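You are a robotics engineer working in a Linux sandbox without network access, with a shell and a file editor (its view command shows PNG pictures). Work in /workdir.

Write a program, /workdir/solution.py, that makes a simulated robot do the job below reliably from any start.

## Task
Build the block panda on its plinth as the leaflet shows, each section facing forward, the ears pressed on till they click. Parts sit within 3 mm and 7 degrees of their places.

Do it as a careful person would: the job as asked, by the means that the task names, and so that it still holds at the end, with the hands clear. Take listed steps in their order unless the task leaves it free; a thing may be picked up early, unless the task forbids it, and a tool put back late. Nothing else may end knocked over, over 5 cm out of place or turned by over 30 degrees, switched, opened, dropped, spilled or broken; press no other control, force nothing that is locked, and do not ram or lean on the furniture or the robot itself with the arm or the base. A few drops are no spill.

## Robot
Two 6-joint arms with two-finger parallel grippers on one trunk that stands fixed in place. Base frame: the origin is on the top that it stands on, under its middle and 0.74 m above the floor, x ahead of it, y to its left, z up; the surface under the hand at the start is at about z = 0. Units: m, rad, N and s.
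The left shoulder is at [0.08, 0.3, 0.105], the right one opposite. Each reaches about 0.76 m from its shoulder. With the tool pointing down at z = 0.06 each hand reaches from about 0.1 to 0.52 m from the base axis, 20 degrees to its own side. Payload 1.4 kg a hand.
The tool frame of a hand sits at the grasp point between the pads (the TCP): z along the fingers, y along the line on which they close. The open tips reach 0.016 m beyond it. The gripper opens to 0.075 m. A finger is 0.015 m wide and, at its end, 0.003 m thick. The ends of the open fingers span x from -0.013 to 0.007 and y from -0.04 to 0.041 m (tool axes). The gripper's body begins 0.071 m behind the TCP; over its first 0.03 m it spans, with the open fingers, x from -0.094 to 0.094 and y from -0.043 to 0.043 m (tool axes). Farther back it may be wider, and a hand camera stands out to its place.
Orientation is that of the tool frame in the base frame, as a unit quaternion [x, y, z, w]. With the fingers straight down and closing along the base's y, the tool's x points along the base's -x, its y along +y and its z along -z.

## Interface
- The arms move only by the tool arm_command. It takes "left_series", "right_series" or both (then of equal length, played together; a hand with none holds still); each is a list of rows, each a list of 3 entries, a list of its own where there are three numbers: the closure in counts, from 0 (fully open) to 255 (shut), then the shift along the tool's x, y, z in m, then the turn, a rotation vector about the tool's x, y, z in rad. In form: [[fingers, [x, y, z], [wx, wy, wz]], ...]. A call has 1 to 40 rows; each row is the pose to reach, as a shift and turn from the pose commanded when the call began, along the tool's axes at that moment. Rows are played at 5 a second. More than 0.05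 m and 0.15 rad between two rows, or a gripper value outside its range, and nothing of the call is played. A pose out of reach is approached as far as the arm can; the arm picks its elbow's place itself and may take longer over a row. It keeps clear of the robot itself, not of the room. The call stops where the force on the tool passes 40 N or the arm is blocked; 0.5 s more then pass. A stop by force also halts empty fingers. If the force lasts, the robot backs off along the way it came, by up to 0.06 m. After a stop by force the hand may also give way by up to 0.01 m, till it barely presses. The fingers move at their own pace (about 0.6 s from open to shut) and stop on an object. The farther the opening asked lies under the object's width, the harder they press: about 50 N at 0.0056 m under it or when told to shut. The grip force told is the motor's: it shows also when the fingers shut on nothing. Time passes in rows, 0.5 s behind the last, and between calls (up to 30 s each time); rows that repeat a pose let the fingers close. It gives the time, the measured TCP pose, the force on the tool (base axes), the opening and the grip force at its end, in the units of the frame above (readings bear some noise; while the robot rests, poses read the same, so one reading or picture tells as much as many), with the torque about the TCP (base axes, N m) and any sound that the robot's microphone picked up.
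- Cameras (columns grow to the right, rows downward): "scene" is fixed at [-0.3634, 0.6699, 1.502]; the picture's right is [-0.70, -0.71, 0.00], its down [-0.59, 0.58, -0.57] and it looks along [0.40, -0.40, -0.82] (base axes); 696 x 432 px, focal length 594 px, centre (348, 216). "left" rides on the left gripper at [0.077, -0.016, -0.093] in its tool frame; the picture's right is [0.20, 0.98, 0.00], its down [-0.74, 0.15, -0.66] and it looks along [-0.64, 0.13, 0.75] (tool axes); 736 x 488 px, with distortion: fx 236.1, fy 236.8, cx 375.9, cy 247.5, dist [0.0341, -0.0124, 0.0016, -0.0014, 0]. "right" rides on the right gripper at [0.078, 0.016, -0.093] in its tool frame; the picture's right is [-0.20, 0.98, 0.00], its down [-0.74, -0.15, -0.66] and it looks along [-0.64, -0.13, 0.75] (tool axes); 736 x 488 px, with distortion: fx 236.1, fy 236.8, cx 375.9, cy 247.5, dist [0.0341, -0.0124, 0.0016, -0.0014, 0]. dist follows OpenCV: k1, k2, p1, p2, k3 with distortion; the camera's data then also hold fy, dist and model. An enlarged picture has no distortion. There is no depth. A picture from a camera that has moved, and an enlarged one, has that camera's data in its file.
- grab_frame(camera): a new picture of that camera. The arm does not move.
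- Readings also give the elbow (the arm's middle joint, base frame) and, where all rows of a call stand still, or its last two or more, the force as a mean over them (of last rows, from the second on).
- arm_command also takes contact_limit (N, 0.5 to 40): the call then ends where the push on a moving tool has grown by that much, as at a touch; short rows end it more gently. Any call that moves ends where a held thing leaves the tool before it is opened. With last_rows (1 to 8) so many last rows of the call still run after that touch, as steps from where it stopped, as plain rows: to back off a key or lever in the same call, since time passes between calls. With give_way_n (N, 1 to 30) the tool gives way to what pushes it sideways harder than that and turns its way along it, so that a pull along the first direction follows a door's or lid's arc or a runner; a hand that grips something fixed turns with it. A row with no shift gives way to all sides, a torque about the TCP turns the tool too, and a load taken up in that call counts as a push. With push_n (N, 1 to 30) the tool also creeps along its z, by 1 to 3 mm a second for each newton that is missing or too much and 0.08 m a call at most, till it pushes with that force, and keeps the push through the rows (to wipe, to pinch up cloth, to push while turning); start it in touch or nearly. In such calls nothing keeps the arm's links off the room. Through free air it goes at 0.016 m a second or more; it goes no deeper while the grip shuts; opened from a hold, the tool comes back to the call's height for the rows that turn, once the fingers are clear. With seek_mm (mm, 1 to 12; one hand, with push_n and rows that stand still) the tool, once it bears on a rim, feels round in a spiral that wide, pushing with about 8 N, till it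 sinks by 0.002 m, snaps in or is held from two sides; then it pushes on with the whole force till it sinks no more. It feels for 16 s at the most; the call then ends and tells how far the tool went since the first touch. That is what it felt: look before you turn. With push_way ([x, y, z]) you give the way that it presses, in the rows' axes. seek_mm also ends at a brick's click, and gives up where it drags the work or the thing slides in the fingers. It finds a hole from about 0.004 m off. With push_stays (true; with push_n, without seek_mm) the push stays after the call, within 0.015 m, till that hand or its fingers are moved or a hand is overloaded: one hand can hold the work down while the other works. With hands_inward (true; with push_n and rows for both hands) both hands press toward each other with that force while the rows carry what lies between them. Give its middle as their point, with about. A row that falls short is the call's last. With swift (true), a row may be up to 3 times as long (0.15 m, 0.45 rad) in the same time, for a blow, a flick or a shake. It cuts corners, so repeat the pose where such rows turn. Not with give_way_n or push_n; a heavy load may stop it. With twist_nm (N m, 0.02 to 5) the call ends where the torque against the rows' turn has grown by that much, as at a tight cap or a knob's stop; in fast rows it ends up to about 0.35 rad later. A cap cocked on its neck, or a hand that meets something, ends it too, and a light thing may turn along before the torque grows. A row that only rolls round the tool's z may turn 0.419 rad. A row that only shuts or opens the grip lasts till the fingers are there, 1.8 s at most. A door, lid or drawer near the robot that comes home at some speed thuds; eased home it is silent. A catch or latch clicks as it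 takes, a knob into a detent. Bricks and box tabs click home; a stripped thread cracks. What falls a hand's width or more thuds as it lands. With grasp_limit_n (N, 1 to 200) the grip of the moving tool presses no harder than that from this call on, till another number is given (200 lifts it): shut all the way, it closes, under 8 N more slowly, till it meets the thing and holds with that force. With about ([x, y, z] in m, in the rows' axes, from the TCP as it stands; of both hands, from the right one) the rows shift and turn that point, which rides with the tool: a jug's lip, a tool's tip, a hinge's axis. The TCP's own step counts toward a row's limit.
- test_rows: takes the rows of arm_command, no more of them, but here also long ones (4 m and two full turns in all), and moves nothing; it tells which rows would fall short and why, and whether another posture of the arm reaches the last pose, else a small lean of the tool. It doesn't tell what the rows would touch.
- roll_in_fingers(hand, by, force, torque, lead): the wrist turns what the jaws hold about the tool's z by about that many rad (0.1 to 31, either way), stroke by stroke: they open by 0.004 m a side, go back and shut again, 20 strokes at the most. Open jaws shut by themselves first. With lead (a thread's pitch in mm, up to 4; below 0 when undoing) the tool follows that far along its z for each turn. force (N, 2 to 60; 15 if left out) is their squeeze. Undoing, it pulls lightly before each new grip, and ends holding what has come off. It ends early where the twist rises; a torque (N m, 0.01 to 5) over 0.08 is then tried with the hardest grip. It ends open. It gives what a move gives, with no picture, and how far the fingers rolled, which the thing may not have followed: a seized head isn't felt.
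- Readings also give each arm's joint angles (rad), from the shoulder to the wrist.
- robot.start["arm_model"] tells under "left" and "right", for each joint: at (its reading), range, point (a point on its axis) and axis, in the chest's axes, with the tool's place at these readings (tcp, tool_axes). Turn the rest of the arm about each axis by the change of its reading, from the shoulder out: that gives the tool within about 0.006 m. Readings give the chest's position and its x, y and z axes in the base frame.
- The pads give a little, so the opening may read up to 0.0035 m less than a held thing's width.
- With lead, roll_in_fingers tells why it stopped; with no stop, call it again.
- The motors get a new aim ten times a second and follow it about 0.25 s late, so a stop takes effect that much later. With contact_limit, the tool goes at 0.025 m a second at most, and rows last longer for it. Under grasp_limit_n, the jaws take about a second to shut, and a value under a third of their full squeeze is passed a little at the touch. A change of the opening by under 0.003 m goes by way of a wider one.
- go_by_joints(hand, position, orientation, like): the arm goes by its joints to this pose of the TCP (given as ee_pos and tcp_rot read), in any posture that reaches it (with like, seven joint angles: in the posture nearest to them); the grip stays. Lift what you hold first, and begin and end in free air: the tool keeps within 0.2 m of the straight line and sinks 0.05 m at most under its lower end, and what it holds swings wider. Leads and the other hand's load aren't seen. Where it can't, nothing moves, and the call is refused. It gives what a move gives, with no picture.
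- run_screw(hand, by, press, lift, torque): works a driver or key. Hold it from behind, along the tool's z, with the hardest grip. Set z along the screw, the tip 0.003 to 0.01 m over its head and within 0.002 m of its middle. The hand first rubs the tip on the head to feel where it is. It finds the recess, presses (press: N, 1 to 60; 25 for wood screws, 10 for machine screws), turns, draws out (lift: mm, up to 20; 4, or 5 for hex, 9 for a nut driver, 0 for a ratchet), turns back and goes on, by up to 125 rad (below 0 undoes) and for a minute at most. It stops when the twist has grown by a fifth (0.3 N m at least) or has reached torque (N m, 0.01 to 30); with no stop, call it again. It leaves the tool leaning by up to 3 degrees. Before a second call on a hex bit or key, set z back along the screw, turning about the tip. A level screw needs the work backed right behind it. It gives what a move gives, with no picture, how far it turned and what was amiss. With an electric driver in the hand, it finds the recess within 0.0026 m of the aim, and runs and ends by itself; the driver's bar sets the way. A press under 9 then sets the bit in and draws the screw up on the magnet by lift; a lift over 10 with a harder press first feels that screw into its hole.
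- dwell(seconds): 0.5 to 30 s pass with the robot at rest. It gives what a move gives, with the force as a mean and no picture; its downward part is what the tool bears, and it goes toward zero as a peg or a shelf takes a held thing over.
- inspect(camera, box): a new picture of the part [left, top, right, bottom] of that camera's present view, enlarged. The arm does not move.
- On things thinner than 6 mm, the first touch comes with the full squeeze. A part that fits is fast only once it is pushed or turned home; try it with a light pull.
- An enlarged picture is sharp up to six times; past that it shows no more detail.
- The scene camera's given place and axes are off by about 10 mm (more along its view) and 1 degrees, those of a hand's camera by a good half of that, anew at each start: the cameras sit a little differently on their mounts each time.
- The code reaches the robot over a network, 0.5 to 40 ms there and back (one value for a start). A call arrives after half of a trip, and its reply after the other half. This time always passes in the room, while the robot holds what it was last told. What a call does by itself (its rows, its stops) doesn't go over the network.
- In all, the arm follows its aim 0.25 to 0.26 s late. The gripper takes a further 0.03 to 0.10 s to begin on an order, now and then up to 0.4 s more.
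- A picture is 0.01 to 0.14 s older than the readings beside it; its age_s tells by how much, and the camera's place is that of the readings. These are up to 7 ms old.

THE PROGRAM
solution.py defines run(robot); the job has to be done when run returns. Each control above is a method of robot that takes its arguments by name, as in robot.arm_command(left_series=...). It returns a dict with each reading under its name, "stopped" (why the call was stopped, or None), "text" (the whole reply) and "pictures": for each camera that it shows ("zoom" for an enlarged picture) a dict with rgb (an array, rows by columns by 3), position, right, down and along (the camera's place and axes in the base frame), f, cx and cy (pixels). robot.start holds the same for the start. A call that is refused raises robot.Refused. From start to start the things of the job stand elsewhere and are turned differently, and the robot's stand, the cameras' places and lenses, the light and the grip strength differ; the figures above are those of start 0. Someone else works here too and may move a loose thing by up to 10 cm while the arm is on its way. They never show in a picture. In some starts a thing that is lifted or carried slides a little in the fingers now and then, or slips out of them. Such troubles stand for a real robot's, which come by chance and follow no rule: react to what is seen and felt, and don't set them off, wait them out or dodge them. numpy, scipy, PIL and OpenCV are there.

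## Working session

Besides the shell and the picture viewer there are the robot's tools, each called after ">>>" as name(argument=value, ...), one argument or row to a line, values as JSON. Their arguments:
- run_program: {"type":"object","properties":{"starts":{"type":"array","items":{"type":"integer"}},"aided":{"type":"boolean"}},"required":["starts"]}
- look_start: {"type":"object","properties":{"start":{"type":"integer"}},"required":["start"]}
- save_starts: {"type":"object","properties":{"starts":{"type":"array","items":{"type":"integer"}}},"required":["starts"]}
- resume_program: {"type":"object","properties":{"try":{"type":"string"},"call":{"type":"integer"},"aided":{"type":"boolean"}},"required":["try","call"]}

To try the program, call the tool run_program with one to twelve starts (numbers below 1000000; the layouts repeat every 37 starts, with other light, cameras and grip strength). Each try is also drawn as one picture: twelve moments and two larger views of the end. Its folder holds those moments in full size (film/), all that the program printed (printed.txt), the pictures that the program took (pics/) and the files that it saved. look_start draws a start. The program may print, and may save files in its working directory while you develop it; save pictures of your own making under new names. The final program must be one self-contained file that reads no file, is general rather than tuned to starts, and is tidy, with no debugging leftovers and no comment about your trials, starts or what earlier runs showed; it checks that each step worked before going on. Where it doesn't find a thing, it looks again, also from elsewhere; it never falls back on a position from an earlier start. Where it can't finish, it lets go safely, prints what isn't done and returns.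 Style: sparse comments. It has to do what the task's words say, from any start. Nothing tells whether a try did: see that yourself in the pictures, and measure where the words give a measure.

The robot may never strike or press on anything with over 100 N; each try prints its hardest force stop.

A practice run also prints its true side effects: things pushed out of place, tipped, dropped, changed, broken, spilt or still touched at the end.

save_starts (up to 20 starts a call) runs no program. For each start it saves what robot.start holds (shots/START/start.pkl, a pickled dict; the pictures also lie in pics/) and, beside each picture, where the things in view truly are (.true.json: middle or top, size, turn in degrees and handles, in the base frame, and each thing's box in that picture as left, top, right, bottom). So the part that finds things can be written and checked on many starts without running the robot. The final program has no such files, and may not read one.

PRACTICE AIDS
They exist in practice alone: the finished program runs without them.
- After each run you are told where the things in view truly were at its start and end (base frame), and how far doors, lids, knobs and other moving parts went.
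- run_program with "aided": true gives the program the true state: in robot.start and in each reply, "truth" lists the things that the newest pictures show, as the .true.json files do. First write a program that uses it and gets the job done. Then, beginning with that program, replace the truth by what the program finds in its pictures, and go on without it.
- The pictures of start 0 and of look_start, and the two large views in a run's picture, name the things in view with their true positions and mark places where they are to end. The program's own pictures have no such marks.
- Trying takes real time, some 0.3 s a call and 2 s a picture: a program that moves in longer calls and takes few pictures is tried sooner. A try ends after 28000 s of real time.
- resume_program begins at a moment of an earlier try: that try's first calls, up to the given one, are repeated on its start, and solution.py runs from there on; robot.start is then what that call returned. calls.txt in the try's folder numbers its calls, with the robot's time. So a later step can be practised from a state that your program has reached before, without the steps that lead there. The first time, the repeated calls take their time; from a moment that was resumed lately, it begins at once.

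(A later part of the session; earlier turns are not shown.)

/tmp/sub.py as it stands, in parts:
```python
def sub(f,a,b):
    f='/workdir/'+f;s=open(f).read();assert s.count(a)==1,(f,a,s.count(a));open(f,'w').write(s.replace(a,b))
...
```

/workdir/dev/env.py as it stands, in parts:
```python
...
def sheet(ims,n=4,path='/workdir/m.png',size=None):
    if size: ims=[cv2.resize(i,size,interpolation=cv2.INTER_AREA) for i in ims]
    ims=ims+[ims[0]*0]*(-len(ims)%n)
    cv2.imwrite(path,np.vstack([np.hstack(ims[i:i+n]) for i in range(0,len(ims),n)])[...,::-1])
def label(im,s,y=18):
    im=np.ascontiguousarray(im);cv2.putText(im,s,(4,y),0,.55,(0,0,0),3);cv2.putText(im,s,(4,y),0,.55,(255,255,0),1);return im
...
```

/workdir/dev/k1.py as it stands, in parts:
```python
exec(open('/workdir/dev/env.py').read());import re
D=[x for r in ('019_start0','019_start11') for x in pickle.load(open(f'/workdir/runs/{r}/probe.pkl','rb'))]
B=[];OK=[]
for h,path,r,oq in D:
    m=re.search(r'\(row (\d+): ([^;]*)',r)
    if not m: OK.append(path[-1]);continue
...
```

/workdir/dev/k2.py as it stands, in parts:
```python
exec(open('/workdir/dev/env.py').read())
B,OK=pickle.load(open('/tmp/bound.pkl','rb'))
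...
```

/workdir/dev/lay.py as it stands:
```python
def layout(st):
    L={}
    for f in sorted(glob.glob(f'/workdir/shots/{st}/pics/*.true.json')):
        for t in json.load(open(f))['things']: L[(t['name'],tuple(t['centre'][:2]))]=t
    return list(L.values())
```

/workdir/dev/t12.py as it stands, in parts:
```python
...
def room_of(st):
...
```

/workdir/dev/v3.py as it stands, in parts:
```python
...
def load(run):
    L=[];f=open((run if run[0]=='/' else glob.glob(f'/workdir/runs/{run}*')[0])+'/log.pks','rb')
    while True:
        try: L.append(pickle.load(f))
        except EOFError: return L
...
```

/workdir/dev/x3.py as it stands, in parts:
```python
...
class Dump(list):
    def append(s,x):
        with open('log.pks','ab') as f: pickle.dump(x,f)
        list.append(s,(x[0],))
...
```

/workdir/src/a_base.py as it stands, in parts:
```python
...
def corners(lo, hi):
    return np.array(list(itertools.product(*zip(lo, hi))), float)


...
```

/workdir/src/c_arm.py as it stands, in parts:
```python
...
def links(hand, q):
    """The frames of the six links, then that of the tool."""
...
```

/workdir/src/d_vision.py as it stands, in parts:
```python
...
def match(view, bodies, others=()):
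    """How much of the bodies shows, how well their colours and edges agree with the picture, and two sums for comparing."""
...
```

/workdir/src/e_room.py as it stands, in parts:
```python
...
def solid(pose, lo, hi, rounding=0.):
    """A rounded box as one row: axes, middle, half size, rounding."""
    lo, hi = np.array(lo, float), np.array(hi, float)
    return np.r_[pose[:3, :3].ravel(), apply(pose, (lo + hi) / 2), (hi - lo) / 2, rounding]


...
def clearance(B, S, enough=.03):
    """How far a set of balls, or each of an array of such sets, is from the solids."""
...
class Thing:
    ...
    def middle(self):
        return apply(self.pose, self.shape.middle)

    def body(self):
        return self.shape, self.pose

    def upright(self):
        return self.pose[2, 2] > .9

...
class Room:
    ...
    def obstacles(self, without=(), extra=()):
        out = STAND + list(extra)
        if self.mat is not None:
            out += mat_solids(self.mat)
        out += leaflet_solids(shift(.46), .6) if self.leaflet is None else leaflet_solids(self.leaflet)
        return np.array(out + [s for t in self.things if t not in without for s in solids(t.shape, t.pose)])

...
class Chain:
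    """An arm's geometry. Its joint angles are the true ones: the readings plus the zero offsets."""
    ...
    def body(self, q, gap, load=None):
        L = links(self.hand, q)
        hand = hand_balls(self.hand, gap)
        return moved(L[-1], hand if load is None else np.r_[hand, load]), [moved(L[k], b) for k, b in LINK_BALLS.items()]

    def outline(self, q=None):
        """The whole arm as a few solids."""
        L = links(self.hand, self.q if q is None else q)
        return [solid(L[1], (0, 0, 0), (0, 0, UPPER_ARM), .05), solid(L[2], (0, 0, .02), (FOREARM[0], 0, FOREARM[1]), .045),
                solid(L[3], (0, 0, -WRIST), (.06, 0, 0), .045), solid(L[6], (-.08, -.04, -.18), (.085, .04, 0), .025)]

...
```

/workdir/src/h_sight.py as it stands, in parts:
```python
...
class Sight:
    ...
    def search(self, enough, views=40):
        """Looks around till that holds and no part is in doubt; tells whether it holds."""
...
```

View /workdir/m.png

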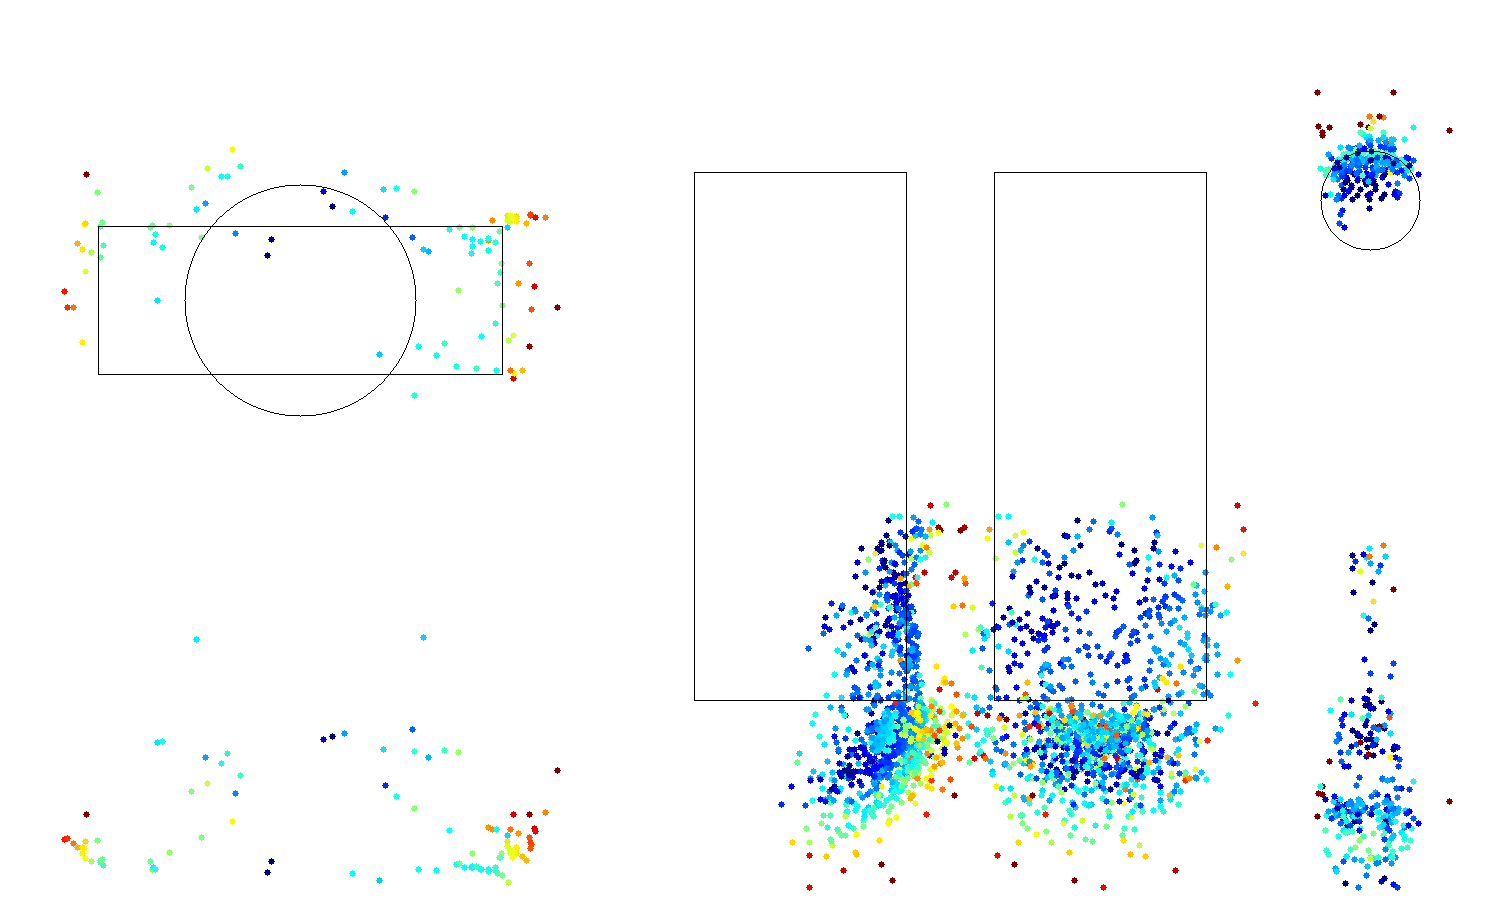

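```bash
cd /workdir; cat > dev/k3.py <<'E'
exec(open('/workdir/dev/env.py').read());import re
a=Chain('left');o=Chain('right');nf=2*len(FINGER_BALLS)
for run_ in ('019_start0','019_start11'):
  rows=collections.defaultdict(list);texts=collections.Counter()
  for h,path,r,oq in pickle.load(open(f'/workdir/runs/{run_}/probe.pkl','rb')):
    m=re.search(r'\(row (\d+): ([^;]*)',r)
    if not m: continue
    k=int(m.group(1))-1
    if 'meet' not in m.group(2) or k<12: continue
    texts[re.sub(r'[-\d.]+','#',m.group(2))[:150]]+=1
    q=(path[k-1]+path[k])/2;hand,ls=a.body(q,.045);L=links('left',q);own=solid(L[1],(0,0,0),(0,0,UPPER_ARM),.053)
    G=dict(finger=hand[:nf],body=hand[nf:-len(CAMERA_BALLS)],cam=hand[-len(CAMERA_BALLS):],upper=ls[0][4:],fore=ls[1],wrist=ls[2])
    S=dict(foot=STAND[1],pole=STAND[2],plate=STAND[3],mount=STAND[4],own=own)
    c={(g,s):float(clearance(G[g],S[s][None],.1)) for g in G for s in S if not(s=='own' and g in('upper','fore'))}
    kk=min(c,key=c.get);rows[kk].append((c[kk]/MM,k,r))
  print(h,texts.most_common(5))
  for k,v in sorted(rows.items(),key=lambda kv:-len(kv[1]))[:5]: print(k,len(v),np.histogram([x[0] for x in v],np.arange(-30,41,5))[0])
  v=sorted(rows[('finger','plate')]);print([(round(x[0]),x[1]) for x in v]);print(v[0][2][:700]);print(v[-2][2][:700])
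E
python dev/k3.py
```

```text
left [("the arm would meet the robot's body", 796), ('the arm would meet the other arm', 21)]
('cam', 'own') 258 [ 5 20 45 85 56 23 10  3  2  2  6  0  0  0]
('body', 'own') 234 [ 0 20 54 54 27 28 20 16 10  2  2  0  1  0]
('finger', 'foot') 74 [ 1  5 10 25 17 11  1  0  0  0  0  1  1  1]
('fore', 'pole') 63 [2 1 2 0 3 0 0 5 5 3 2 6 4 9]
('finger', 'own') 62 [ 0  0  0 17 23  7  7  5  1  1  1  0  0  0]
[(-6, 30), (-6, 28), (-6, 28), (-6, 28), (-6, 34), (-5, 31), (-5, 36), (-4, 27), (-3, 32), (-3, 33), (-2, 32), (-1, 31), (-1, 27), (-1, 22), (0, 31), (0, 32), (1, 26), (2, 29), (3, 29), (5, 33), (6, 31), (7, 24), (8, 26), (9, 25), (10, 26), (14, 24), (16, 23), (16, 23), (16, 23), (21, 23), (21, 23), (25, 19), (32, 18)]
left hand would fall short: row 31, 32, 33, 34, 35, 36, 37, 38, 39, 40 (row 31: the arm would meet the robot's body; short by 0.005 m and 0.017 rad; no clear posture reaches the last pose from here)
left hand would fall short: row 20, 21, 22, 23, 24, 25, 26, 27, 28, 29, 30, 31, 32, 33, 34, 35, 36, 37, 38, 39, 40 (row 20: the arm would meet the robot's body; short by 0.004 m and 0.017 rad; no clear posture reaches the last pose from here)
right [("the arm would meet the robot's body", 806), ('the arm would meet the other arm', 24)]
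('cam', 'own') 274 [ 6 19 54 90 63 21  3  8  5  1  1  3  0  0]
('body', 'own') 237 [ 1 20 43 61 32 20 23 18 12  4  2  1  0  0]
('finger', 'own') 77 [ 0  0  0  8 52  1  4  7  3  2  0  0  0  0]
('finger', 'foot') 63 [ 0  3  3 15 22 17  2  0  0  0  0  0  0  0]
('fore', 'pole') 58 [1 1 2 2 2 1 1 2 3 1 4 6 3 5]
[(-5, 32), (-5, 33), (-5, 32), (-4, 31), (-4, 32), (-4, 27), (-3, 32), (-3, 28), (-2, 23), (-1, 28), (0, 33), (1, 27), (3, 26), (5, 33), (6, 24), (6, 25), (6, 34), (7, 26), (8, 34), (8, 25), (8, 25), (8, 35), (9, 24), (10, 26), (11, 24), (12, 26), (12, 26), (13, 26), (14, 28), (16, 27), (17, 25), (19, 23), (20, 22)]
right hand would fall short: row 33, 34, 35, 36, 37, 38, 39, 40 (row 33: the arm would meet the robot's body; short by 0.007 m and 0.017 rad; no clear posture reaches the last pose from here)
right hand would fall short: row 24, 25, 26, 27, 28, 29, 30, 31, 32, 33, 34, 35, 36, 37, 38, 39, 40 (row 24: the arm would meet the robot's body; short by 0.006 m and 0.017 rad; no clear posture reaches the last pose from here)
```

```bash
cd /workdir; cat > dev/k4.py <<'E'
exec(open('/workdir/dev/env.py').read())
B,OK=pickle.load(open('/tmp/bound.pkl','rb'))
a=Chain('left');o=Chain('right');nf=2*len(FINGER_BALLS)
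for gap in (0,.075):
  rows=collections.defaultdict(list)
  for q0,q1,other in B:
    if other: continue
    q=(q0+q1)/2;hand,ls=a.body(q,gap);L=links('left',q);own=solid(L[1],(0,0,0),(0,0,UPPER_ARM),.053)
    G=dict(finger=hand[:nf],body=hand[nf:-len(CAMERA_BALLS)],cam=hand[-len(CAMERA_BALLS):],upper=ls[0][4:],fore=ls[1],wrist=ls[2])
    S=dict(foot=STAND[1],pole=STAND[2],plate=STAND[3],mount=STAND[4],oplate=STAND[5],omount=STAND[6],own=own,oupper=o.outline()[0],ofore=o.outline()[1])
    c={(g,s):float(clearance(G[g],S[s][None],.1)) for g in G for s in S if not(s=='own' and g in('upper','fore'))}
    k=min(c,key=c.get);rows[k].append(c[k]/MM)
  for k,v in sorted(rows.items(),key=lambda kv:-len(kv[1]))[:7]: print(gap,k,len(v),np.histogram(v,np.arange(-35,36,5))[0])
E
python dev/k4.py
```

```text
0 ('body', 'own') 621 [  0   1  40  97 117 112  83  57  47  35  13  14   3   2]
0 ('cam', 'own') 557 [  1  11  39  99 177 122  48  16  14  11   5   8   5   1]
0 ('body', 'pole') 57 [ 0  2  6  4  7 15  9  5  2  1  1  0  0  0]
0 ('body', 'foot') 57 [ 0  0  3  8  7 10 12  8  3  3  0  0  0  1]
0 ('finger', 'foot') 56 [ 0  0  0  1  2  8 11  9 11  6  7  0  0  0]
0 ('cam', 'pole') 49 [ 3  7  4 11  8  6  2  2  1  2  1  0  0  0]
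0 ('cam', 'foot') 29 [0 1 6 7 7 3 4 0 0 1 0 0 0 0]
0.075 ('cam', 'own') 513 [  1  11  39  99 174 117  39  11   9   5   1   4   3   0]
0.075 ('finger', 'own') 476 [  0  20 171  85  51  62  41  26   8   7   2   3   0   0]
0.075 ('finger', 'foot') 163 [ 7 22 54 31 14 15  8  5  0  1  0  2  0  0]
0.075 ('body', 'own') 117 [ 0  1 27 27 23 10 10 10  5  3  1  0  0  0]
0.075 ('finger', 'plate') 83 [ 0  0  0  0  0 17 32 15  8  6  2  3  0  0]
0.075 ('cam', 'pole') 40 [ 3  7  4 11  8  2  3  0  0  0  0  0  0  0]
0.075 ('finger', 'mount') 38 [ 1  3 12  7  6  2  3  0  1  1  0  0  0  0]
```

```bash
cd /workdir; cat dev/x2.py | head -30; for r in 016_start0 016_start1 017_start2 017_start11; do echo $r; tail -2 runs/$r/printed.txt; ls runs/$r/pics | wc -l; grep -c play runs/$r/detail.txt; grep -oP 'refit \d+ \K[\d.]+' runs/$r/detail.txt | awk '{s+=$1}END{print "refit",NR,s}'; grep -oP 'PLAN \K[\d.]+' runs/$r/detail.txt | awk '{s+=$1}END{print "plan",NR,s}';  grep -oP 'see \K[\d.]+' runs/$r/detail.txt | awk '{s+=$1}END{print "see",NR,s}'; grep STATE runs/$r/detail.txt | tail -1; done; sed -n '/built 3 /,/built 4 /p' runs/017_start2/detail.txt | cut -c1-150
```

```text
exec(open('/workdir/dev/lay.py').read())
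import re,traceback
LOG=[]
def start_no(): return int(re.search(r'start(\d+)',os.getcwd()).group(1))
def wrap(cls,name,after):
    f=getattr(cls,name) if cls else globals()[name]
    def g(*a,**k):
        t=time.time();r=f(*a,**k);after(r,time.time()-t,*a,**k);return r
    if cls: setattr(cls,name,g)
    else: globals()[name]=g
def pack(v): return (np.clip(v.rgb,0,255).astype(np.uint8),v.K,v.pose.copy(),v.valid>.5)
def kind_of(s): return next((k for k in SHAPES if SHAPES[k] is s),None)
def on_guess(r,dt,view,*a): 
    LOG.append(('guess',pack(view),a[:5],[(kind_of(s),M) for s,M in a[5]],a[6],[(g.score,g.kind,g.rigid.pose,tuple(g.match)) for g in r]))
    say(' guess %d %.1fs'%(len(LOG)-1,dt),'tipped'*(len(a[3])>1),a[0][:2].round(2),[(g.kind,round(g.score),np.round(g.match[:3],2).tolist()) for g in r[:2]])
def say(*a):
    with open('detail.txt','a') as f: print(*a,file=f)
wrap(None,'guesses',on_guess)
wrap(Sight,'overview',lambda r,dt,s,arm: LOG.append(('frame',pack(r),arm.hand,arm.reading,[(t.kind,t.pose) for t in s.room.things])))
wrap(Sight,'forget',lambda r,dt,s,t: say('FORGET',t.kind,t.middle()))
wrap(Sight,'second_look',lambda r,dt,s,t: say('second look',t.kind,round(t.lead)))
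wrap(Arm,'find_mount',lambda r,dt,arm,views: LOG.append(('mount',[pack(v) for v in views],arm.mount,arm.gap)))
wrap(Sight,'travel',lambda r,dt,s,arm,q,*a,**k: say('travel %.1fs'%dt,arm.hand,arm.tool()[:3,3].round(2),fmt(offset(arm.tool(q),arm.tool())).round(1)))
def compare(room):
    T=[true_pose(t) for t in layout(start_no()%37) if t['name'] in NAMES];out=[];E=[]
    for t in room.things:
        k,M=min(T,key=lambda a:norm(apply(a[1],SHAPES[a[0]].middle)-t.middle()));d=min([offset(M@W,t.pose) for W in [HERE]+[HALF_TURN]*(k in SYMMETRIC)],key=lambda d:norm(d[3:]))
        if k!=t.kind or norm(d[:3])>.02 or norm(d[3:])>6*DEG: out.append((t.kind,k,t.middle().round(2).tolist(),fmt(d).round().tolist()))
        else: E.append(fmt(d))
    print('n',len(room.things),'max err',abs(np.array(E)).max(0).round(1),'bad',out)
016_start0
The panda is built.
real 1263 calls 407
344
235
refit 163 134.7
plan 19 12.6
see 61 216.1
STATE call 387 built 15 t 572 707
016_start1
The panda is built.
real 1491 calls 443
352
265
refit 164 140.4
plan 19 8.9
see 62 228.5
STATE call 426 built 15 t 679 806
017_start2
The panda is built.
real 1150 calls 398
354
220
refit 158 151.9
plan 17 8.9
see 61 224.1
STATE call 381 built 15 t 720 692
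017_start11
The panda is built.
real 1582 calls 562
466
324
refit 223 191
plan 24 39.8
see 88 285.9
STATE call 537 built 15 t 1020 946
STATE call 120 built 3 t 230 71
PLAN 0.5s ('arm', 'left', True, 0, 32, 'tilt', 6, 6)
  play l 24  err [ 1.5  0.3  1.4 -0.1 -0.3 -0.4] F [ 1. -0.  1.] gap 40.6  
travel 4.4s left [0.22 0.33 0.09] [ 1.5  0.3  1.4 -0.1 -0.3 -0.4]
  refit 95 0.3s arm [1.04 0.78 0.47] [-0.8  2.  -0.   0.1  0.5  0. ]
  play l 2 {'contact_limit': 20} err [-1.  -0.8  0.9  0.1 -0.1 -0.1] F [-0.  0.  2.] gap 40.6  
  play l 5 {'contact_limit': 12} err [ 1.  -0.  -0.7  0.2 -0.2 -0. ] F [ 0. -1.  1.] gap 40.6  
  play l 3  err [ 0.1  0.6 -0.4 -0.5  0.4  0.1] F [-2. -1.  1.] gap 31.4  
  play l 4  err [ 0.7  1.2 -0.7  0.  -0.1  0.1] F [ 0. -1. -2.] gap 31.4  
  refit 96 0.3s arm [0.95 0.91 0.46] [ 0.3  0.5  0.5  0.6 -0.5 -0.3]
 grip [ 0.61  0.71 -1.33 -0.22 -0.5   0.33]
  play l 22  err [ 0.3  0.6 -3.   0.5 -0.1  0.3] F [-7.  5. -4.] gap 31.4  
travel 6.0s left [0.42 0.05 0.1 ] [ 0.3  0.6 -3.   0.5 -0.1  0.3]
  refit 97 0.9s plinth [0.75 0.99 0.31] [ 0.9  5.3 -2.5  0.2 -0.4  0.1]
  refit 98 0.9s arm [0.96 0.99 0.42] [-0.1  0.1  0.2 -0.2  0.   0.1]
 see 3.1s arm [-5.9 -0.4 23.8 -0.4  0.1  0.3] own [-0.1 -0.  -0.2 -0. ]
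  play l 2 {'contact_limit': 20} err [-1.2 -0.2  1.5  0.1  0.4 -0.4] F [-1.  0. -0.] gap 31.4  
  play l 2 {'contact_limit': 20} err [ 0.4  0.5 -1.2 -0.2  0.1  0.2] F [ 4. -4.  1.] gap 31.4  
  refit 99 1.0s plinth [0.77 0.99 0.29] [ 0.1 -0.8  1.  -0.1 -0.1 -0. ]
  refit 100 1.0s arm [0.96 0.99 0.37] [-0.   0.1 -0.   0.1  0.   0.1]
 see 3.6s arm [-1.4  0.5 11.3 -0.2  0.1  0.3] own [-0.2 -0.1 -0.2  0. ]
  play l 2 {'contact_limit': 20} err [ 0.1 -0.5  0.  -0.2 -0.   0.1] F [ 0. -0. -0.] gap 31.4  
  refit 101 0.9s plinth [0.77 0.99 0.29] [-0.9 -1.4  0.3 -0.  -0.  -0.2]
  refit 102 1.0s arm [0.96 0.99 0.37] [ 0.  -0.1 -0.1 -0.   0.   0.1]
 see 3.7s arm [-0.5  1.1 13.2 -0.  -0.2  0.4] own [-0.2 -0.1 -0.2 -0. ]
  play l 7 {'contact_limit': 12} err [ 0.1  0.   2.5 -0.2 -0.1 -0.1] F [ 5. -2.  5.] gap 31.4  
  refit 103 0.8s plinth [0.76 0.99 0.31] [ 0.2  0.1 -0.5 -0.  -0.   0. ]
  refit 104 0.9s arm [0.96 0.99 0.46] [-0.   0.2 -0.1  0.2  0.   0.1]
 see 3.1s arm [ 0.1  0.  -0.1  0.1  0.1 -0.1] own [-0.2 -0.1 -0.2  0. ]
  play l 3  err [-0.6 -0.7 -0.7  0.3 -0.1 -0.2] F [-3.  2. -1.] gap 41.4  
  play l 4  err [-0.  -1.2 -0.9 -0.2 -0.2 -0. ] F [-4.  4. -1.] gap 41.4  
  refit 105 1.3s plinth [0.8  0.99 0.31] [-0.2  0.1 -0.3  0.1  0.1 -0. ]
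  refit 106 1.4s arm [1.03 0.98 0.45] [-0.4  0.2  0.2 -0.2 -0.1  0.8]
 see 4.6s arm [-0.2 -0.   0.5  0.1 -0.3  0.8] own [-0.2 -0.1 -0.2  0. ]
STATE call 140 built 4 t 266 71
```

```bash
cd /workdir; grep -E "STATE|PLAN|TROUBLE| see |grip" runs/017_start11/detail.txt | sed -n 1,42p | cut -c1-120; echo; python - <<'E'
import re,numpy as np
rows=[]
for r in '016_start0 016_start1 017_start2 017_start11 017_start8 017_start9'.split():
    L=[l for l in open(f'/workdir/runs/{r}/detail.txt') if re.match(r' see|STATE',l)]
    for a,b,c in zip(L,L[1:],L[2:]):
        if c.startswith('STATE') and a.startswith(' see') and b.startswith(' see') and 'ear' not in b:
            f=lambda l:np.array(re.search(r'\[([^\]]*)\]',l).group(1).split(),float)
            rows.append(np.r_[f(a),f(b)])
R=np.array(rows);print(len(R));np.set_printoptions(precision=1,suppress=True,linewidth=150);print(np.percentile(R,[0,5,50,95,100],axis=0))
E
```

```text
STATE call 91 built 1 t 185 149
PLAN 8.4s ('hip', 'left', False, 2, 42, 'tilt', 12, 12)
TROUBLE the fingers do not get round the hip
STATE call 103 built 1 t 212 149
PLAN 6.7s ('hip', 'right', False, 2, 42, 'tilt', 17, 18)
TROUBLE a part has been moved
STATE call 107 built 1 t 223 230
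PLAN 0.3s ('hip', 'left', True, 0, 40, 'tilt', 0, 0)
TROUBLE a part has been moved
STATE call 112 built 1 t 245 238
PLAN 6.5s ('hip', 'left', False, 2, 46, 'tilt', 37, 36)
TROUBLE the fingers do not get round the hip
STATE call 125 built 1 t 263 238
PLAN 6.7s ('hip', 'left', False, 2, 48, 'tilt', 10, 11)
TROUBLE the fingers do not get round the hip
STATE call 137 built 1 t 284 238
PLAN 1.1s ('hip', 'left', True, 1, 40, 'tilt', 0, 0)
 grip [-3.46  1.24  3.32 -1.26 -9.65  0.37]
 see 2.9s hip [-4.8 -0.6 11.7  5.2 -5.5  1. ] own [0. 0. 0. 0.]
 see 2.3s hip [-3.3 -0.5 12.9  4.8 -5.  -0. ] own [-0. -0.  0. -0.]
 see 2.1s hip [-0.7 -1.2 14.1  5.  -5.4  0. ] own [ 0. -0.  0.  0.]
 see 2.2s hip [-0.6 -1.4 14.4  5.  -5.2  0.1] own [-0.  0.  0.  0.]
 see 2.1s hip [-1.6 -1.9 12.1  5.  -5.2 -0.1] own [0. 0. 0. 0.]
 see 4.0s hip [ 0.3  0.1  2.7  2.7 -2.5 -0.2] own [ 0.  0. -0.  0.]
 see 2.8s hip [-1.8 -1.  12.9  5.  -5.3 -0.1] own [-0. -0.  0.  0.]
 see 2.2s hip [-1.4 -0.3 13.4  5.  -5.4  0. ] own [-0. -0.  0. -0.]
 see 3.5s hip [-1.2  0.1 12.9  5.  -5.2  0.4] own [-0. -0. -0. -0.]
 see 2.9s hip [-1.3 -0.8 13.6  4.9 -5.1 -0.3] own [ 0. -0.  0.  0.]
 see 4.1s hip [-0.3  0.2  3.1  3.4 -2.6 -0.2] own [-0.  0. -0.  0.]
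 see 2.9s hip [-1.8 -3.  11.2  4.5 -5.2  0.1] own [ 0. -0.  0.  0.]
 see 2.1s hip [-3.8 -0.5 14.9  4.7 -4.5  0.2] own [-0.  0.  0. -0.]
 see 2.2s hip [-3.8 -2.3 12.9  4.3 -4.7  0. ] own [-0. -0.  0. -0.]
 see 2.8s hip [-2.  -1.3 13.4  4.6 -5.  -0.1] own [ 0. -0. -0. -0.]
 see 2.3s hip [-0.4 -0.   2.6  2.4 -2.5 -0.2] own [ 0. -0.  0.  0.]
 see 2.8s hip [-1.3 -0.1 14.   5.4 -5.5  0.4] own [-0. -0.  0. -0.]
 see 2.9s hip [-0.7 -0.9 14.   5.1 -5.3 -0.1] own [ 0. -0.  0.  0.]
 see 2.2s hip [ 0.8  0.4 13.7  5.4 -5.6 -0. ] own [ 0. -0. -0. -0.]
 see 2.1s hip [ 0.2 -0.   3.   3.1 -2.7 -0.2] own [ 0. -0. -0. -0.]
 see 3.3s hip [-0.4 -2.2 11.4  4.4 -5.  -0.1] own [-0. -0.  0.  0.]
 see 2.5s hip [-0.8 -1.5 15.3  4.9 -5.  -0.1] own [ 0. -0. -0.  0.]
 see 2.2s hip [-0.5 -3.2 12.8  4.6 -4.8  0.1] own [ 0. -0.  0.  0.]
 see 2.2s hip [ 1.  -1.8 12.3  4.4 -4.8 -0.2] own [0. 0. 0. 0.]

56
[[-1.1 -1.5 -0.7 -0.8 -2.5 -0.8 -1.6 -1.8 -2.  -1.  -2.5 -2.4]
 [-0.8 -0.7 -0.3 -0.4 -0.9 -0.3 -0.9 -1.  -0.8 -0.9 -1.5 -0.8]
 [ 0.  -0.   0.6 -0.  -0.1 -0.  -0.1 -0.1  0.5 -0.2 -0.2 -0.1]
 [ 0.7  0.6  1.7  0.6  0.3  0.5  0.8  0.8  1.8  0.4  0.4  0.8]
 [ 1.5  0.8  2.4  2.6  0.5  0.9  1.4  1.   2.5  1.6  0.7  1.1]]
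```

```bash
cd /workdir; ls runs/017_start2/pics | grep png | sed 's/^[0-9]*_//' | sort | uniq -c; awk '{print $2,$3,$4}' runs/017_start2/calls.txt | sed 's/[0-9.]*//g' | sort | uniq -c | sort -rn | head; sed -n 120,126p runs/017_start2/calls.txt | cut -c1-200; grep -oP '^travel \K[\d.]+' runs/017_start2/detail.txt | awk '{s+=$1}END{print "travel",NR,s}'; grep -oP ' guess \d+ \K[\d.]+' runs/017_start2/detail.txt | awk '{s+=$1}END{print "guess",NR,s}'; cat runs/017_start2/printed.txt | cut -c1-200; du -sh runs; df -h /workdir | tail -1
```

```text
     26 left.png
     15 right.png
      1 scene.png
    135 zoom.png
    224  s arm_command
    135  s inspect
     39  s grab_frame
120 230.1 s inspect
121 238.3 s arm_command
122 238.3 s grab_frame
123 239.1 s inspect
124 240.6 s arm_command
125 242.1 s arm_command
126 243.4 s arm_command
travel 66 319.2
guess 52 70.5
n 16 max err [11.5 19.4  1.4  0.7  0.7  2. ] bad []
survey views 20 real 258
The panda is built.
real 1150 calls 398
2.8G	runs
/dev/vda        252G  4.6G   77G   6% /
```

```bash
cd /workdir; cp -r src /tmp/src_bak1; cat dev/sub.py; python - <<'E'
import pickle,re,collections
D=[x for r in ('019_start0','019_start11') for x in pickle.load(open(f'/workdir/runs/{r}/probe.pkl','rb'))]
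c=collections.Counter(re.sub(r'(#, )+','',re.sub(r'[-\d.]+','#',r)).replace('right','left')[:330] for h,p,r,o in D)
for k,v in c.most_common(8): print(v,k)
E
grep -E "PLAN|TROUBLE|grip" runs/017_start8/detail.txt | tail -22 | cut -c1-130;  grep -E "PLAN|TROUBLE|grip" runs/017_start9/detail.txt | head -8 | cut -c1-130
```

```text
def sub(f,a,b):
    f='/workdir/'+f;s=open(f).read();assert s.count(a)==1,(f,a,s.count(a));open(f,'w').write(s.replace(a,b))
def between(f,a,b,new):
    f='/workdir/'+f;s=open(f).read();i=s.index(a);j=s.index(b,i+1) if b else len(s);open(f,'w').write(s[:i]+new+s[j:])
797 left hand would fall short: row # (row #: the arm would meet the robot's body; short by # m and # rad; no clear posture reaches the last pose from here; it does with the tool turned by [#] rad about the base axes)
791 left hand would fall short: row # (row #: the arm would meet the robot's body; short by # m and # rad; no clear posture reaches the last pose from here)
264 every row is in reach
69 left hand would fall short: row # (row #: joint # at its end (# is at the shoulder); short by # m and # rad; no clear posture reaches the last pose from here; it does with the tool turned by [#] rad about the base axes)
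62 left hand would fall short: row # (row #: joint # at its end (# is at the shoulder); short by # m and # rad; another posture of the arm reaches the last pose)
36 left hand would fall short: row # (row #: joint # at its end (# is at the shoulder); short by # m and # rad; no clear posture reaches the last pose from here)
29 left hand would fall short: row # (row #: the arm would meet the other arm; short by # m and # rad; no clear posture reaches the last pose from here; it does with the tool turned by [#] rad about the base axes)
22 left hand would fall short: row # (row #: the arm would meet the robot's body; short by # m and # rad; another posture of the arm reaches the last pose)
PLAN 0.6s ('arm', 'left', True, 0, 32, 'tilt', 12, 12)
 grip [ 0.7   0.05 -0.16  0.07 -0.16 -0.2 ]
PLAN 40.1s ('arm', 'left', False, 2, 38, 'tilt', 34, -53)
TROUBLE the fingers do not get round the arm
PLAN 58.4s ('arm', 'right', False, 4, 34, 'tilt', 35, -54)
TROUBLE the fingers do not get round the arm
PLAN 55.0s None
TROUBLE there is no way to take the arm
PLAN 56.0s None
TROUBLE there is no way to take the arm
PLAN 53.6s None
TROUBLE there is no way to take the arm
PLAN 51.8s None
TROUBLE there is no way to take the arm
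PLAN 51.8s None
TROUBLE there is no way to take the arm
PLAN 51.2s None
TROUBLE there is no way to take the arm
PLAN 54.4s None
TROUBLE there is no way to take the arm
PLAN 49.6s None
TROUBLE there is no way to take the arm
PLAN 0.1s ('hip', 'right', True, 0, 40, 'tilt', 24, 24)
 grip [-0.29  0.07  1.01  0.08  0.07  0.03]
PLAN 2.5s ('belly', 'right', False, 2, 58, 'tilt', 27, 26)
TROUBLE the belly does not lie in the fingers as it should
TROUBLE there is no place to set the belly down
TROUBLE there is no place to set the belly down
TROUBLE there is no place to set the belly down
TROUBLE there is no place to set the belly down
```

```bash
cd /workdir; cat > dev/top.py <<'E'
def topview(room,S=None,k=700,extra=()):
    im=np.full((int(.75*k),int(1.3*k),3),255,np.uint8)
    def px(P): return np.c_[(.7-P[:,1])*k,(.65-P[:,0])*k].astype(np.int32)
    for s in room.obstacles()[1:]:
        if s[12:15].max()>1: continue
        P=corners(-s[12:15],s[12:15])@s[:9].reshape(3,3).T+s[9:12];P=(P[:,None]+s[15]*AROUND).reshape(-1,3)
        cv2.polylines(im,[cv2.convexHull(px(P))],True,(90,90,90))
    for t in room.things:
        u=px(t.middle()[None])[0];cv2.putText(im,t.kind[:4],(int(u[0])-12,int(u[1])+4),0,.36,(200,0,0) if t.upright() else (0,0,255),1)
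    for B in extra:
        for b,u in zip(B,px(B[:,:3])): cv2.circle(im,tuple(map(int,u)),max(1,int(b[3]*k)),(0,150,0))
    return im
E
cat > dev/v5.py <<'E'
exec(open('/workdir/dev/t12.py').read().split("if __name__")[0]);exec(open('/workdir/dev/top.py').read())
sheet([label(topview(room_of(int(s))),s) for s in sys.argv[1:]],2)
E
python dev/v5.py 8 9 11 0
```

```text
(no output)
```

View /workdir/m.png

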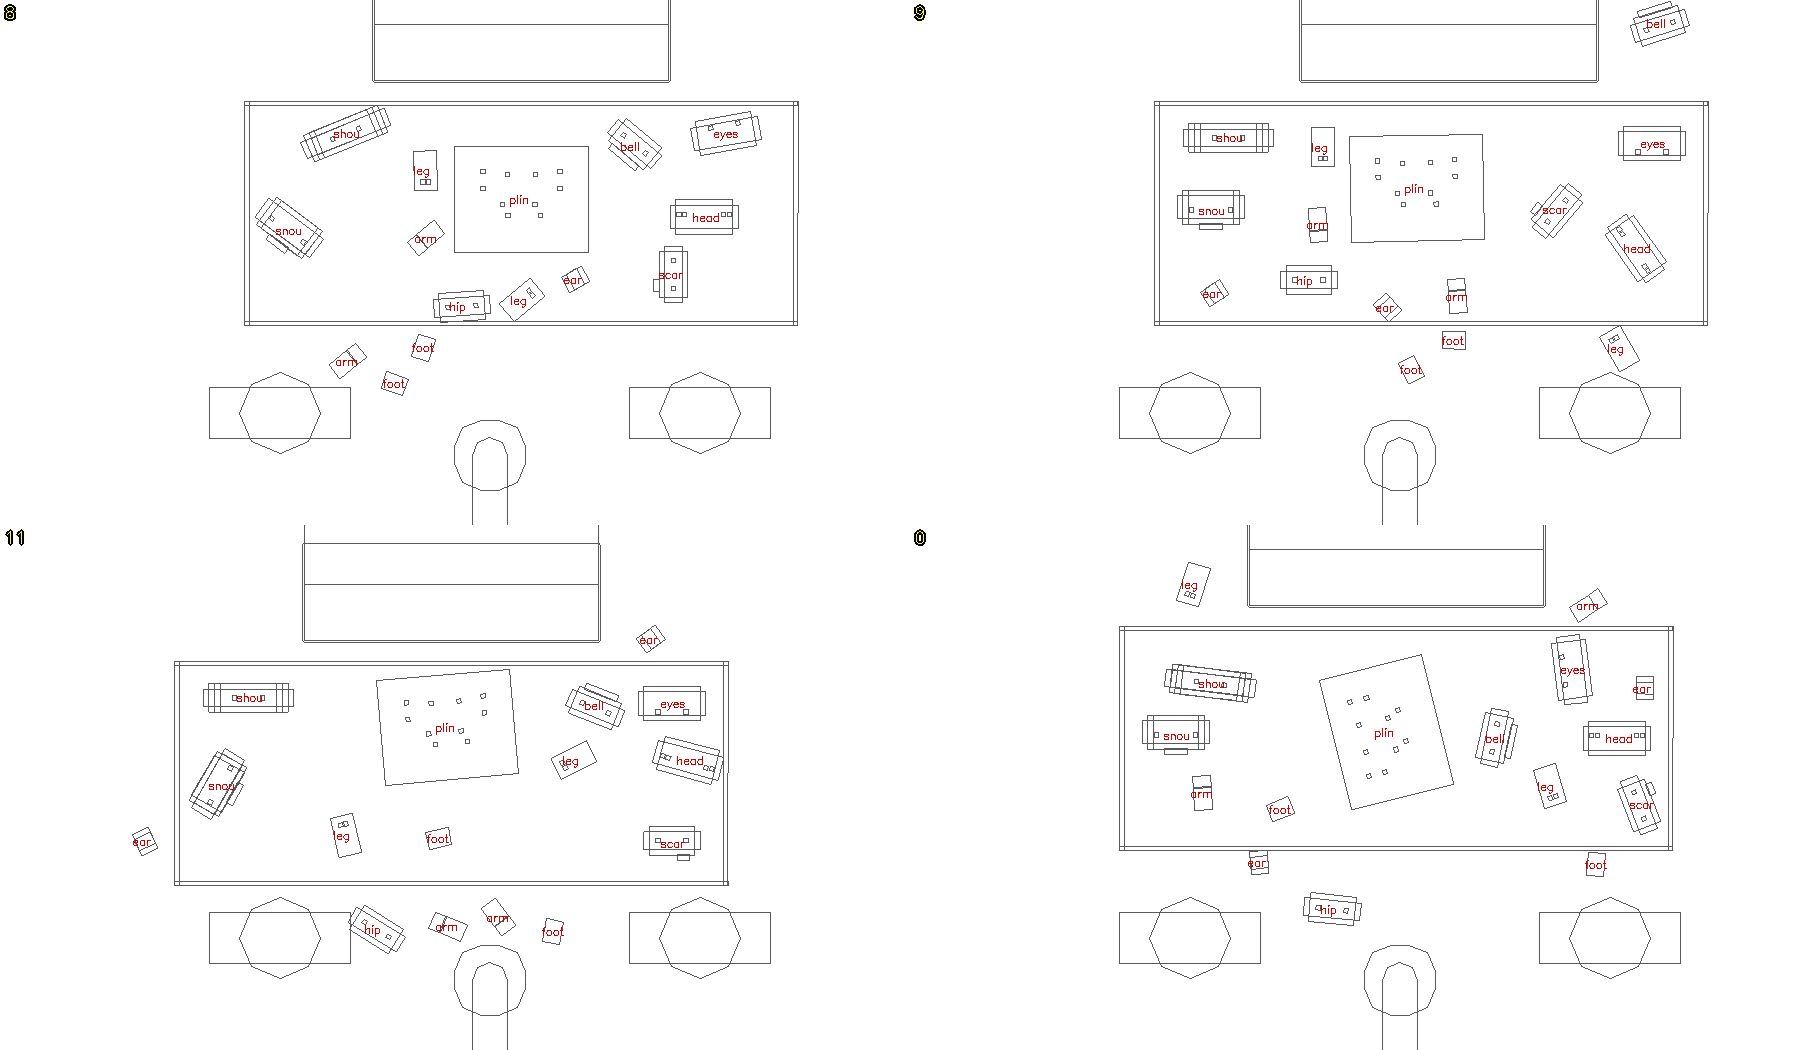

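```bash
cd /workdir; cat dev/v3.py; grep -A14 "PLAN 2.5s" runs/017_start9/detail.txt | cut -c1-150
```

```text
exec(open('/workdir/dev/env.py').read())
def unpack(p): return View(cv2.imdecode(p[0],1).astype(np.float32),p[1],p[2],cv2.imdecode(p[3],0).astype(np.float32))
def load(run):
    L=[];f=open((run if run[0]=='/' else glob.glob(f'/workdir/runs/{run}*')[0])+'/log.pks','rb')
    while True:
        try: L.append(pickle.load(f))
        except EOFError: return L
if sys.argv[0].endswith('v3.py'):
  L=load(sys.argv[1]);ims=[];sz=int(sys.argv[2])
  for n in [int(a) for a in sys.argv[3:]]:
    l=L[abs(n)];v=unpack(l[1]);v.rgb*=(.6+.4*v.valid[...,None]);k=sz/v.size[0];v=v.scaled(k) 
    B=[(SHAPES[k],M) for k,M in l[2]] if l[0]=='refit' else [(SHAPES[g[1]],g[2]) for g in l[5][:1]] if l[0]=='guess' else [(SHAPES[k],M) for k,M in l[4]]
    o=overlay(v,B if n>=0 and B else [(SHAPES['ear'],shift(z=-9))],False)
    ims.append(label(cv2.resize(o,(sz,sz*o.shape[0]//o.shape[1])),f'{n}'))
  h=max(len(i) for i in ims);sheet([np.pad(i,((0,h-len(i)),(0,0),(0,0))) for i in ims],min(len(ims),max(1,1500//sz)))
PLAN 2.5s ('belly', 'right', False, 2, 58, 'tilt', 27, 26)
  play r 32  err [-0.7  1.3  0.7  0.2  0.   0.3] F [ 5. -1.  2.] gap 64.7  
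travel 7.5s right [ 0.61 -0.37  0.07] [-0.7  1.3  0.7  0.2  0.   0.3]
  refit 72 0.4s belly [1.03 0.94 0.27] [ 0.8  1.8  2.3 -0.2 -0.1 -0.2]
  play r 2 {'contact_limit': 20} err [-0.6  0.8  0.1 -0.2 -0.3  0.2] F [ 5. -1.  0.] gap 64.7  
  play r 7 {'contact_limit': 12} err [ 0.2 -0.3  0.9 -0.  -0.1 -0.1] F [ 2. -1.  0.] gap 64.7  
  play r 3  err [ 0.8 -0.3  1.  -0.  -0.2 -0.3] F [-2. -0.  0.] gap 48.7  
  play r 4  err [ 0.3 -0.3 -0.8  0.1  0.2 -0. ] F [-5.  1. -1.] gap 48.7  
  refit 73 3.3s belly [1.01 0.96 0.1 ] [-1.5  0.5 -0.4 -1.8 -3.  10. ]
TROUBLE the belly does not lie in the fingers as it should
  play r 3  err [-0.1 -0.1 -0.  -0.   0.   0.1] F [-4.  0. -2.] gap 48.7  
TROUBLE there is no place to set the belly down
  play r 3  err [0. 0. 0. 0. 0. 0.] F [-2.  0. -0.] gap 48.7  
TROUBLE there is no place to set the belly down
  play r 3  err [ 0.1 -0.  -0.7  0.   0.1 -0. ] F [-0.  1. -1.] gap 48.7  
```

```bash
cd /workdir; python dev/v3.py 017_start9 420 72 73 -73
```

```text
(no output)
```

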